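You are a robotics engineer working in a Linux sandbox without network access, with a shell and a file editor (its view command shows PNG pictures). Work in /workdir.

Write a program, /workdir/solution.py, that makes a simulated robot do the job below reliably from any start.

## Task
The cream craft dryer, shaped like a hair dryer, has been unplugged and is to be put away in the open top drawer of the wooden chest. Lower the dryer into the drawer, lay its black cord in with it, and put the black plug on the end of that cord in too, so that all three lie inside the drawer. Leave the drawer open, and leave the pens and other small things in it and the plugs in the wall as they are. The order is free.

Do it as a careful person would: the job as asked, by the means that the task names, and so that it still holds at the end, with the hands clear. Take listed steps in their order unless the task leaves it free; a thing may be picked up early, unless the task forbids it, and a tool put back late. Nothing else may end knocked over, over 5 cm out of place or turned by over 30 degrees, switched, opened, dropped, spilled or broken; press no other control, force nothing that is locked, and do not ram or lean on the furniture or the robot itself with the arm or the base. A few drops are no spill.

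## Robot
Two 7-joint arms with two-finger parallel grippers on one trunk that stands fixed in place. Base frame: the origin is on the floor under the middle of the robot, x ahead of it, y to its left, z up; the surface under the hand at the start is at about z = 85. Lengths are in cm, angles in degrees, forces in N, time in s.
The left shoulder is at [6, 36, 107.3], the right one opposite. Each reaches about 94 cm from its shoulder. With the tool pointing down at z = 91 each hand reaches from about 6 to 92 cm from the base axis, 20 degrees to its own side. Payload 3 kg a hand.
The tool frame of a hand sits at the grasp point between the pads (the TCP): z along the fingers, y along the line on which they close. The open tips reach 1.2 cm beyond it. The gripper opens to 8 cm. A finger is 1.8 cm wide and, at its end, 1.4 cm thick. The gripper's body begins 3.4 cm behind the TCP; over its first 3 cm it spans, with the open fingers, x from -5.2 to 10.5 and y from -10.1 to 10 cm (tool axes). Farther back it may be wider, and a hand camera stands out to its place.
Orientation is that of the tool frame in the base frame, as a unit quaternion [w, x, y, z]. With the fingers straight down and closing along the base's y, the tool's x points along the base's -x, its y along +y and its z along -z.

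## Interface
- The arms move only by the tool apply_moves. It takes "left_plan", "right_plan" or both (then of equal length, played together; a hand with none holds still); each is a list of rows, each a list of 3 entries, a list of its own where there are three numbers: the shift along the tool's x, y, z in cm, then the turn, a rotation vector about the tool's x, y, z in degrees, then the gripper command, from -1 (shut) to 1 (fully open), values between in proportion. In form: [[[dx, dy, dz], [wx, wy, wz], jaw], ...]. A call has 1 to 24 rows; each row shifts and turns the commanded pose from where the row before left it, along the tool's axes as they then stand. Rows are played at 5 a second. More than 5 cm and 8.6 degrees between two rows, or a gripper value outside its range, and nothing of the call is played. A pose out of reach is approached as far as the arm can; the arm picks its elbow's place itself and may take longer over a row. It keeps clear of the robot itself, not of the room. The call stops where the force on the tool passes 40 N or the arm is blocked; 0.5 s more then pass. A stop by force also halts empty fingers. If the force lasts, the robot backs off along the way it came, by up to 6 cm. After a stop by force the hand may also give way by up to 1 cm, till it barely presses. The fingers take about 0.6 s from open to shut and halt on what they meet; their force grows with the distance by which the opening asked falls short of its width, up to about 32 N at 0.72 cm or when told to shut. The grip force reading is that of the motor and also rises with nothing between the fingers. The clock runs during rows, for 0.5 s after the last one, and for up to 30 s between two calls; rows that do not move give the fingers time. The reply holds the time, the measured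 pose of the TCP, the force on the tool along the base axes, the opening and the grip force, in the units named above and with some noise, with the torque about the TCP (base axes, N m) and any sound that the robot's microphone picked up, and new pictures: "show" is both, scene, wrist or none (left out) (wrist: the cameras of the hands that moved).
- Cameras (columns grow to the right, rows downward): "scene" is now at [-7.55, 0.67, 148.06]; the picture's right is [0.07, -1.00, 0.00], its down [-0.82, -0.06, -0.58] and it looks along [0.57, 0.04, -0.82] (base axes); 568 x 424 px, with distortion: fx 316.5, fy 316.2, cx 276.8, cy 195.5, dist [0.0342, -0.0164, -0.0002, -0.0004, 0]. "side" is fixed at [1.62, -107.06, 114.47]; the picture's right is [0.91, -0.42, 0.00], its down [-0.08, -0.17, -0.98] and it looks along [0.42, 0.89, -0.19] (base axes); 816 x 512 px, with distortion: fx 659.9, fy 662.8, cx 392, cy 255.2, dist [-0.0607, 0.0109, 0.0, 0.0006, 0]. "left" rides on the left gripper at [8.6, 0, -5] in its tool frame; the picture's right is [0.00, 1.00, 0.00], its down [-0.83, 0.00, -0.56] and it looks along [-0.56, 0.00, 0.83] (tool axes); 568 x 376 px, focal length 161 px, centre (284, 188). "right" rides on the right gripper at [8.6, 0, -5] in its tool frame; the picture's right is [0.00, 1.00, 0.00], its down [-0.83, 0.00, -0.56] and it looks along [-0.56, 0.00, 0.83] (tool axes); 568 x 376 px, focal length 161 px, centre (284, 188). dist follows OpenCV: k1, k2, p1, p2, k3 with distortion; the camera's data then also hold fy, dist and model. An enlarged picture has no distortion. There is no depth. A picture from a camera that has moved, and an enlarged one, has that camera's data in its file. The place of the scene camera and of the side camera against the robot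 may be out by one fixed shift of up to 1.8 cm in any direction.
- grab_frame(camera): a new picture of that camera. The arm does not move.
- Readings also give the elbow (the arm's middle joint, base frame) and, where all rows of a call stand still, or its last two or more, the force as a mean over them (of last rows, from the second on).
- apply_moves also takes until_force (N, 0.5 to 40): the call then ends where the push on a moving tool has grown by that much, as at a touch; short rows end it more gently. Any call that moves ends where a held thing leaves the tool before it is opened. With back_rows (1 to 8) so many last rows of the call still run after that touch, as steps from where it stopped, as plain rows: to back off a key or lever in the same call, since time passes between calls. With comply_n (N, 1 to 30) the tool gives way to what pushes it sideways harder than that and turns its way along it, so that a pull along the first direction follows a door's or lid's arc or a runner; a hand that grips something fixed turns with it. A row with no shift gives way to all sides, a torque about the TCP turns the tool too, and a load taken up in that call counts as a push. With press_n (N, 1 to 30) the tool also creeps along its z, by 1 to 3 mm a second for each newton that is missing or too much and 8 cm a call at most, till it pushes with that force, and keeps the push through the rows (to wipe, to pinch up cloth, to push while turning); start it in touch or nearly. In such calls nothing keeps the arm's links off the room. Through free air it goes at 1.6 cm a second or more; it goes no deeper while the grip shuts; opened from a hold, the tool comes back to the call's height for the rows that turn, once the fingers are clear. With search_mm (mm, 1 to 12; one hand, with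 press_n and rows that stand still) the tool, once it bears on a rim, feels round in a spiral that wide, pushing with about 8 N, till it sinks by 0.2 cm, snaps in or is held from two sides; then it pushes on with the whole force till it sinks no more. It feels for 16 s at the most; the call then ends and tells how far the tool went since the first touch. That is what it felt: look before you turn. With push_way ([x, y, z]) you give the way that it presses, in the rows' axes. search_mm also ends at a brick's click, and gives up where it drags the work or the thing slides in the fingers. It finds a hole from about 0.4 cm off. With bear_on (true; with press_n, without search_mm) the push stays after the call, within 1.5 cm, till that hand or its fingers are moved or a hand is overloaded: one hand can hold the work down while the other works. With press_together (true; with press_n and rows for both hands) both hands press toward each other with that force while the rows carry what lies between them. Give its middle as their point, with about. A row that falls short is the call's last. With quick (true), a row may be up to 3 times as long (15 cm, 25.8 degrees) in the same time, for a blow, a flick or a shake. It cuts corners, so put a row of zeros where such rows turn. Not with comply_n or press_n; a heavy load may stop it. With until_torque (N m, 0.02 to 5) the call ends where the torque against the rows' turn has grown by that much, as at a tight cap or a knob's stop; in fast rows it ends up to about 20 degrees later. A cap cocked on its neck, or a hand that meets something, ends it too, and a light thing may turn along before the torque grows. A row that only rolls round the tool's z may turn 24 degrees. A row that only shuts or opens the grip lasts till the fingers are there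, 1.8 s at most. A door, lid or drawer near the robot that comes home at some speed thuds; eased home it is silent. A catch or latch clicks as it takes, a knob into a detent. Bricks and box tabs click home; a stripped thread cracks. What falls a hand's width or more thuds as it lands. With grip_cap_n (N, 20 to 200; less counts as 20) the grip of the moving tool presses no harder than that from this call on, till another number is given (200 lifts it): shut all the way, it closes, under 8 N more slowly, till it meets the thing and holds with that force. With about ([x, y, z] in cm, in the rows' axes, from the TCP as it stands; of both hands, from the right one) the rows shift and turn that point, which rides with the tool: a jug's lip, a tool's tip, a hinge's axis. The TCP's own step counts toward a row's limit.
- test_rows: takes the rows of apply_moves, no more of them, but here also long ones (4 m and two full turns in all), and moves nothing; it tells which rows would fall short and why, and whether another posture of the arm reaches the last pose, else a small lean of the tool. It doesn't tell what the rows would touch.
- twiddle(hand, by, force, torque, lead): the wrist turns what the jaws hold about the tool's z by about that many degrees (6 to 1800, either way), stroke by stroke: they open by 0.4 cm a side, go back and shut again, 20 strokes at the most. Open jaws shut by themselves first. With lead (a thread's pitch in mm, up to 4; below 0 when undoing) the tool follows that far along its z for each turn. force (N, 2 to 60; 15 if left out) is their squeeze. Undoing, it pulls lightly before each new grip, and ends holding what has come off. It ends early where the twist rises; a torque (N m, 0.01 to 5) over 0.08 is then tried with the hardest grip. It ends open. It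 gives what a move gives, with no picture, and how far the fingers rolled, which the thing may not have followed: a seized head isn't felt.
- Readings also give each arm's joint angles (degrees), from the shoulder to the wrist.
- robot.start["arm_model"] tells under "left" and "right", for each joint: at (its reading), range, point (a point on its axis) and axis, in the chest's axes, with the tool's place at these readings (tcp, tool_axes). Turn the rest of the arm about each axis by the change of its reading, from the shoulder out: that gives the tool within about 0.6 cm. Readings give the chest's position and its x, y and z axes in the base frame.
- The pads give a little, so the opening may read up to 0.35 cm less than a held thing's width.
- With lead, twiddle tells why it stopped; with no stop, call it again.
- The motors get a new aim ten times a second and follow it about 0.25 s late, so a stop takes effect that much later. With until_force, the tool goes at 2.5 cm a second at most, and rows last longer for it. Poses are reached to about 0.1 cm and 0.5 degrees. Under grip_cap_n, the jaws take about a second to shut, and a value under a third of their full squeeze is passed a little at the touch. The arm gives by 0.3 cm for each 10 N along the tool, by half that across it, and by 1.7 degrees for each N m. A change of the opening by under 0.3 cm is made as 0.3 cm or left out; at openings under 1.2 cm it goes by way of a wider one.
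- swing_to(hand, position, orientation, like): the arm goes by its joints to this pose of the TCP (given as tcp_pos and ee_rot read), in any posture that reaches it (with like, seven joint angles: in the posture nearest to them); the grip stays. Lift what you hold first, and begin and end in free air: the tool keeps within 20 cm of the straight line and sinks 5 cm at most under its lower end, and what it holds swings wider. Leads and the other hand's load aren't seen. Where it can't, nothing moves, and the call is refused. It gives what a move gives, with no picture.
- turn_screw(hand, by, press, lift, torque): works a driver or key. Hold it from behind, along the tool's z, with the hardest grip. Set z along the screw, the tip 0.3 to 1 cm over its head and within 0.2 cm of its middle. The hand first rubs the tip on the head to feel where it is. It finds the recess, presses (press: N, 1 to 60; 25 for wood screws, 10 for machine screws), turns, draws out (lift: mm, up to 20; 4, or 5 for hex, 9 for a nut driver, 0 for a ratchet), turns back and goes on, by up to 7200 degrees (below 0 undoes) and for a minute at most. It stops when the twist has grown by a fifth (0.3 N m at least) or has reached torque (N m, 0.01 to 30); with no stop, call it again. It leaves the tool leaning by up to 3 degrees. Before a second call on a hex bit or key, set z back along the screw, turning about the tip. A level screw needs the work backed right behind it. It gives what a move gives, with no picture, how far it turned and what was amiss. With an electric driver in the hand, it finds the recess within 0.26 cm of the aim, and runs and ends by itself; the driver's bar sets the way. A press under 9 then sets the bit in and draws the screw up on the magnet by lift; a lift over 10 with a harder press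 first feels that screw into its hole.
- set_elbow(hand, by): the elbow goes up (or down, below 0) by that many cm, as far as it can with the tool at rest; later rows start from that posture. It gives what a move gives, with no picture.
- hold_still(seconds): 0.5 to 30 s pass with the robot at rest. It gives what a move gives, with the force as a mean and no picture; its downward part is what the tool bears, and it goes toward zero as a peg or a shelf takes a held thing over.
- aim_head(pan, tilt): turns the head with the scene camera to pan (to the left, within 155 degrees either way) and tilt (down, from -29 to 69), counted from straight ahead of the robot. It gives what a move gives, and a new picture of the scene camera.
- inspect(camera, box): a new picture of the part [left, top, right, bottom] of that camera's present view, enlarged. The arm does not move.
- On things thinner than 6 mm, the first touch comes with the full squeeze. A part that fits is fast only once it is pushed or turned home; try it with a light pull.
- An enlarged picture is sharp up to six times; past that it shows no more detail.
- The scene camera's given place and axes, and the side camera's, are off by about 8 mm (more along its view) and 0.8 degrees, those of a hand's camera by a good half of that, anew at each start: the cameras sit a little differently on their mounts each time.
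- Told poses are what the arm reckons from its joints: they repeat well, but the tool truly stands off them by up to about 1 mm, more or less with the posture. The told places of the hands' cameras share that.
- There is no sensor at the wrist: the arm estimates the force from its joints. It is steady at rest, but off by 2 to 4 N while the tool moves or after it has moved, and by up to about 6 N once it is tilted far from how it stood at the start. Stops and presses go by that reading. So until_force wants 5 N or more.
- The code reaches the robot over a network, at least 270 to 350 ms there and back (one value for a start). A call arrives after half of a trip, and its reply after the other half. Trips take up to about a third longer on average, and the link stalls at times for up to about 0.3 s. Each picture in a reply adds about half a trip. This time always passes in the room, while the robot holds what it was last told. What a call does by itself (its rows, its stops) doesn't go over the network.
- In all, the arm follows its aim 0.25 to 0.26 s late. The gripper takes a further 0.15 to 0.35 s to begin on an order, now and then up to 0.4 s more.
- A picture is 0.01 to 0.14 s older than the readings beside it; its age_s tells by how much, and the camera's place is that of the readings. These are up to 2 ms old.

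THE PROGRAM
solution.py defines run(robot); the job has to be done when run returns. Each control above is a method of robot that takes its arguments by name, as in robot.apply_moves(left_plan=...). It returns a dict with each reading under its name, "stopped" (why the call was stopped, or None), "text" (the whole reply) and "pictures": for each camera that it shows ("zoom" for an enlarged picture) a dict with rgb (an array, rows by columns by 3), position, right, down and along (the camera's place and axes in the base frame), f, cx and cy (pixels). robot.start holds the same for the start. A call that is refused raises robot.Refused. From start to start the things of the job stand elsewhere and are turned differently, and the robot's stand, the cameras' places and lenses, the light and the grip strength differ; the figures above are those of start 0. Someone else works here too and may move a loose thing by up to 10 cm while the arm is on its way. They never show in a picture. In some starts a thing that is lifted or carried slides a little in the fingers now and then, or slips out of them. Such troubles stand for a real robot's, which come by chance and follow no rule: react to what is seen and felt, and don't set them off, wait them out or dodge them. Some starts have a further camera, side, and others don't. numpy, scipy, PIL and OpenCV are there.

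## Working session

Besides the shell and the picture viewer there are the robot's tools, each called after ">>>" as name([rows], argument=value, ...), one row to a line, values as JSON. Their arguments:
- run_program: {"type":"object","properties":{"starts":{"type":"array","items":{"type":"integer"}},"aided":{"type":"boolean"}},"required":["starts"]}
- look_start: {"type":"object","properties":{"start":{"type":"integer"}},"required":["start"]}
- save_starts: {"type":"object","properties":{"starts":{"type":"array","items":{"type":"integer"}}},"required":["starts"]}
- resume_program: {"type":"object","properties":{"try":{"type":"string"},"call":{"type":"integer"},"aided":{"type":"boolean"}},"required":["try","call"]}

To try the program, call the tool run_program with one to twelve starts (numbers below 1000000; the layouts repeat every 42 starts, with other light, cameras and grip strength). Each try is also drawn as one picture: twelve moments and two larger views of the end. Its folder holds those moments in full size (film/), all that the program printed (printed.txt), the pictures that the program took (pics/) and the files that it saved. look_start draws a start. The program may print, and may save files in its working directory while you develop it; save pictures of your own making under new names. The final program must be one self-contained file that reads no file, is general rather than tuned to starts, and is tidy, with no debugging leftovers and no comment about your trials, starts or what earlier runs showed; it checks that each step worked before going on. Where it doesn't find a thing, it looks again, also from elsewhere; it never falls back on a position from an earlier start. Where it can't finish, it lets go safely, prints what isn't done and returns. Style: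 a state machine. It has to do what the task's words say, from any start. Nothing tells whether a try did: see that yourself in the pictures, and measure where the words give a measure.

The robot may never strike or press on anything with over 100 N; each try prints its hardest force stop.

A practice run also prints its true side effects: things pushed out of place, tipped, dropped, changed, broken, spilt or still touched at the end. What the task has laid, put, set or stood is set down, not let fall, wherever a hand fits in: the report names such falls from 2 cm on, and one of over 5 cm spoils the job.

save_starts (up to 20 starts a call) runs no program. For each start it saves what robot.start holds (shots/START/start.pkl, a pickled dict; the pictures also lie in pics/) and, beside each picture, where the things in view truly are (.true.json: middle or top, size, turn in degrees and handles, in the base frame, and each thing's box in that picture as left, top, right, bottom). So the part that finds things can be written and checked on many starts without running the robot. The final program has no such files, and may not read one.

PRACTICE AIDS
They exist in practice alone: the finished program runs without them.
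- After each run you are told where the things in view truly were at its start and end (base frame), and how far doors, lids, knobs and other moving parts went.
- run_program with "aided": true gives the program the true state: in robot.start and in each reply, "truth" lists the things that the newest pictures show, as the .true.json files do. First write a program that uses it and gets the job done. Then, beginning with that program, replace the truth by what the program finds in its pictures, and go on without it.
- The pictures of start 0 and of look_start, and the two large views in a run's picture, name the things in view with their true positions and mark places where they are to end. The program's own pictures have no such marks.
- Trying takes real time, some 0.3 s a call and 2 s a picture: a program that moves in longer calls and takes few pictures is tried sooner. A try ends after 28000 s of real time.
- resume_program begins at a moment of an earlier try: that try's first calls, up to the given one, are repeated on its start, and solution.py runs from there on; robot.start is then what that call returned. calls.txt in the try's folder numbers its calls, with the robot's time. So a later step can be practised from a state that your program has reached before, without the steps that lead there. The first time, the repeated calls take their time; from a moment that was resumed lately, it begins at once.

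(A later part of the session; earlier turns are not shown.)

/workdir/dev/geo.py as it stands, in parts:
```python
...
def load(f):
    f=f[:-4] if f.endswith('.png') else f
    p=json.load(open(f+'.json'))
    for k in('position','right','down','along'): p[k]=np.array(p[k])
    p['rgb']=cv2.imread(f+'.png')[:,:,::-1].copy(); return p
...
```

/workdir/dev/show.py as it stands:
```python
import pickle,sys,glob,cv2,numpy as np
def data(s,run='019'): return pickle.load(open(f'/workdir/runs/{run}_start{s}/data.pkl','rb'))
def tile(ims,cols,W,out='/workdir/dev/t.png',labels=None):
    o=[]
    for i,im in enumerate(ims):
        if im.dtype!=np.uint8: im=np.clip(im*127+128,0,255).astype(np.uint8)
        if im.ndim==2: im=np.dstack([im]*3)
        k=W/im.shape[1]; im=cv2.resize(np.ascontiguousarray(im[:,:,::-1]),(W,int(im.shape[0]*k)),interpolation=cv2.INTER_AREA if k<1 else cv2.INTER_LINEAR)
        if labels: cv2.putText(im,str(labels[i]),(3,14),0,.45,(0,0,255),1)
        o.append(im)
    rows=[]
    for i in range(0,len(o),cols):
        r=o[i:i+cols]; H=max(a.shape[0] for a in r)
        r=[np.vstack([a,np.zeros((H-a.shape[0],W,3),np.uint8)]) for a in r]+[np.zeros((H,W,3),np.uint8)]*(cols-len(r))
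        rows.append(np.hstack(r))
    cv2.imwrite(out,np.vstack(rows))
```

View /workdir/dev/t.png

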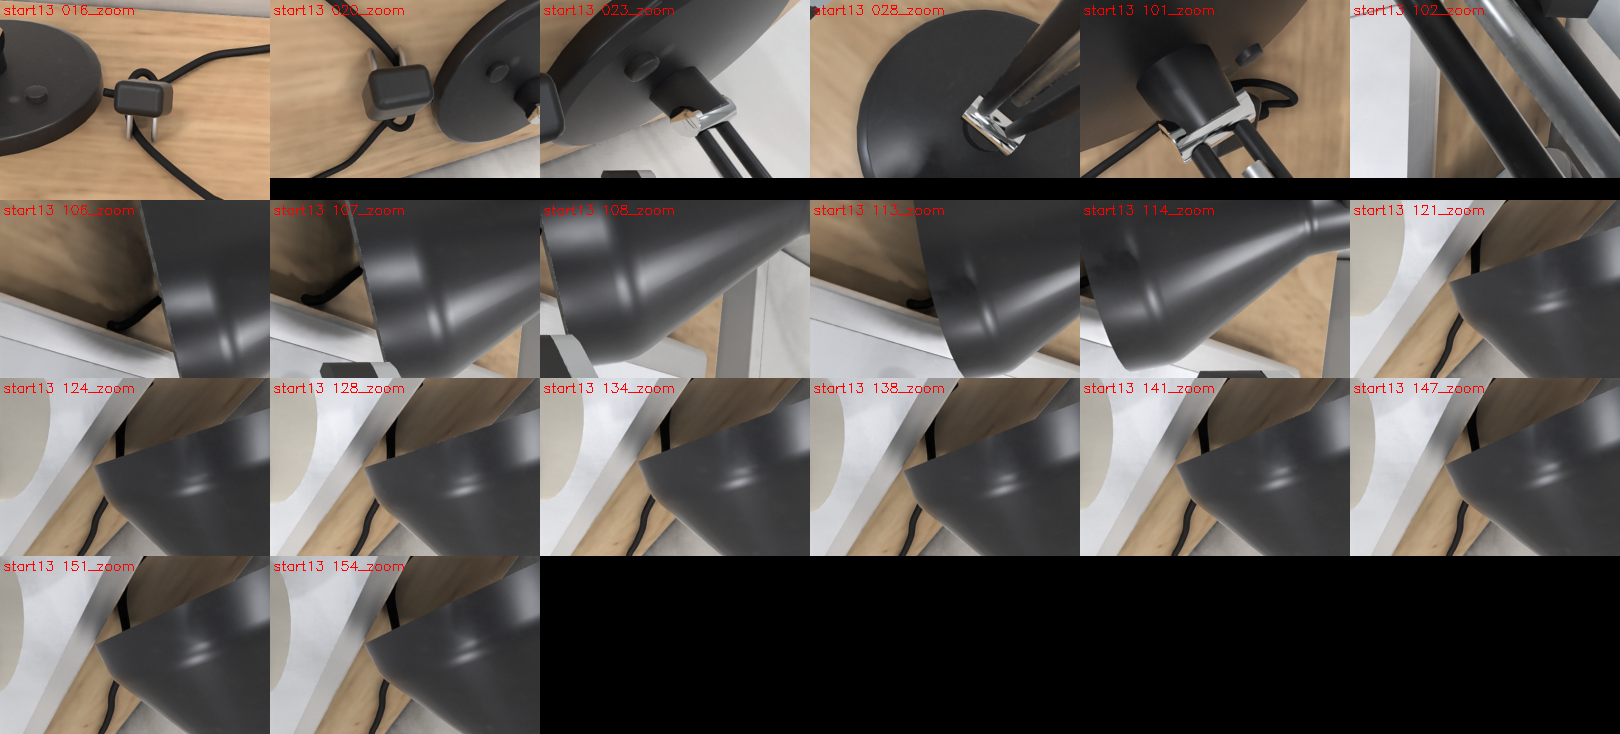

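```bash
cd /workdir/dev; ls ../runs/020_start33/film ../runs/020_start33/pics/*.png | xargs -n1 basename | tr '\n' ' '; python3 - <<'EOF'
from show import *
exec(open('p1.py').read()+open('p2.py').read())
ims=[]
for n in (0,30,33):
    V=pickle.load(open(f'../runs/020_start{n}/views.pkl','rb'))
    for h,w in V[-1][0][:2]: ims.append(w['rgb'])
tile(ims,2,760)
EOF
```

```text
000_left.png 000_right.png 000_scene.png 000_side.png 002_scene.png 004_left.png 005_right.png 008_left.png 009_right.png 012_left.png 013_right.png 016_zoom.png 019_left.png 020_zoom.png 022_left.png 023_zoom.png 033_right.png 035_right.png 054_left.png 055_right.png 058_left.png 059_right.png film: 00_0s.png 01_5s.png 02_16s.png 03_21s.png 04_35s.png 05_41s.png 06_56s.png 07_62s.png 08_88s.png 09_94s.png 10_108s.png 11_113s.png 
```

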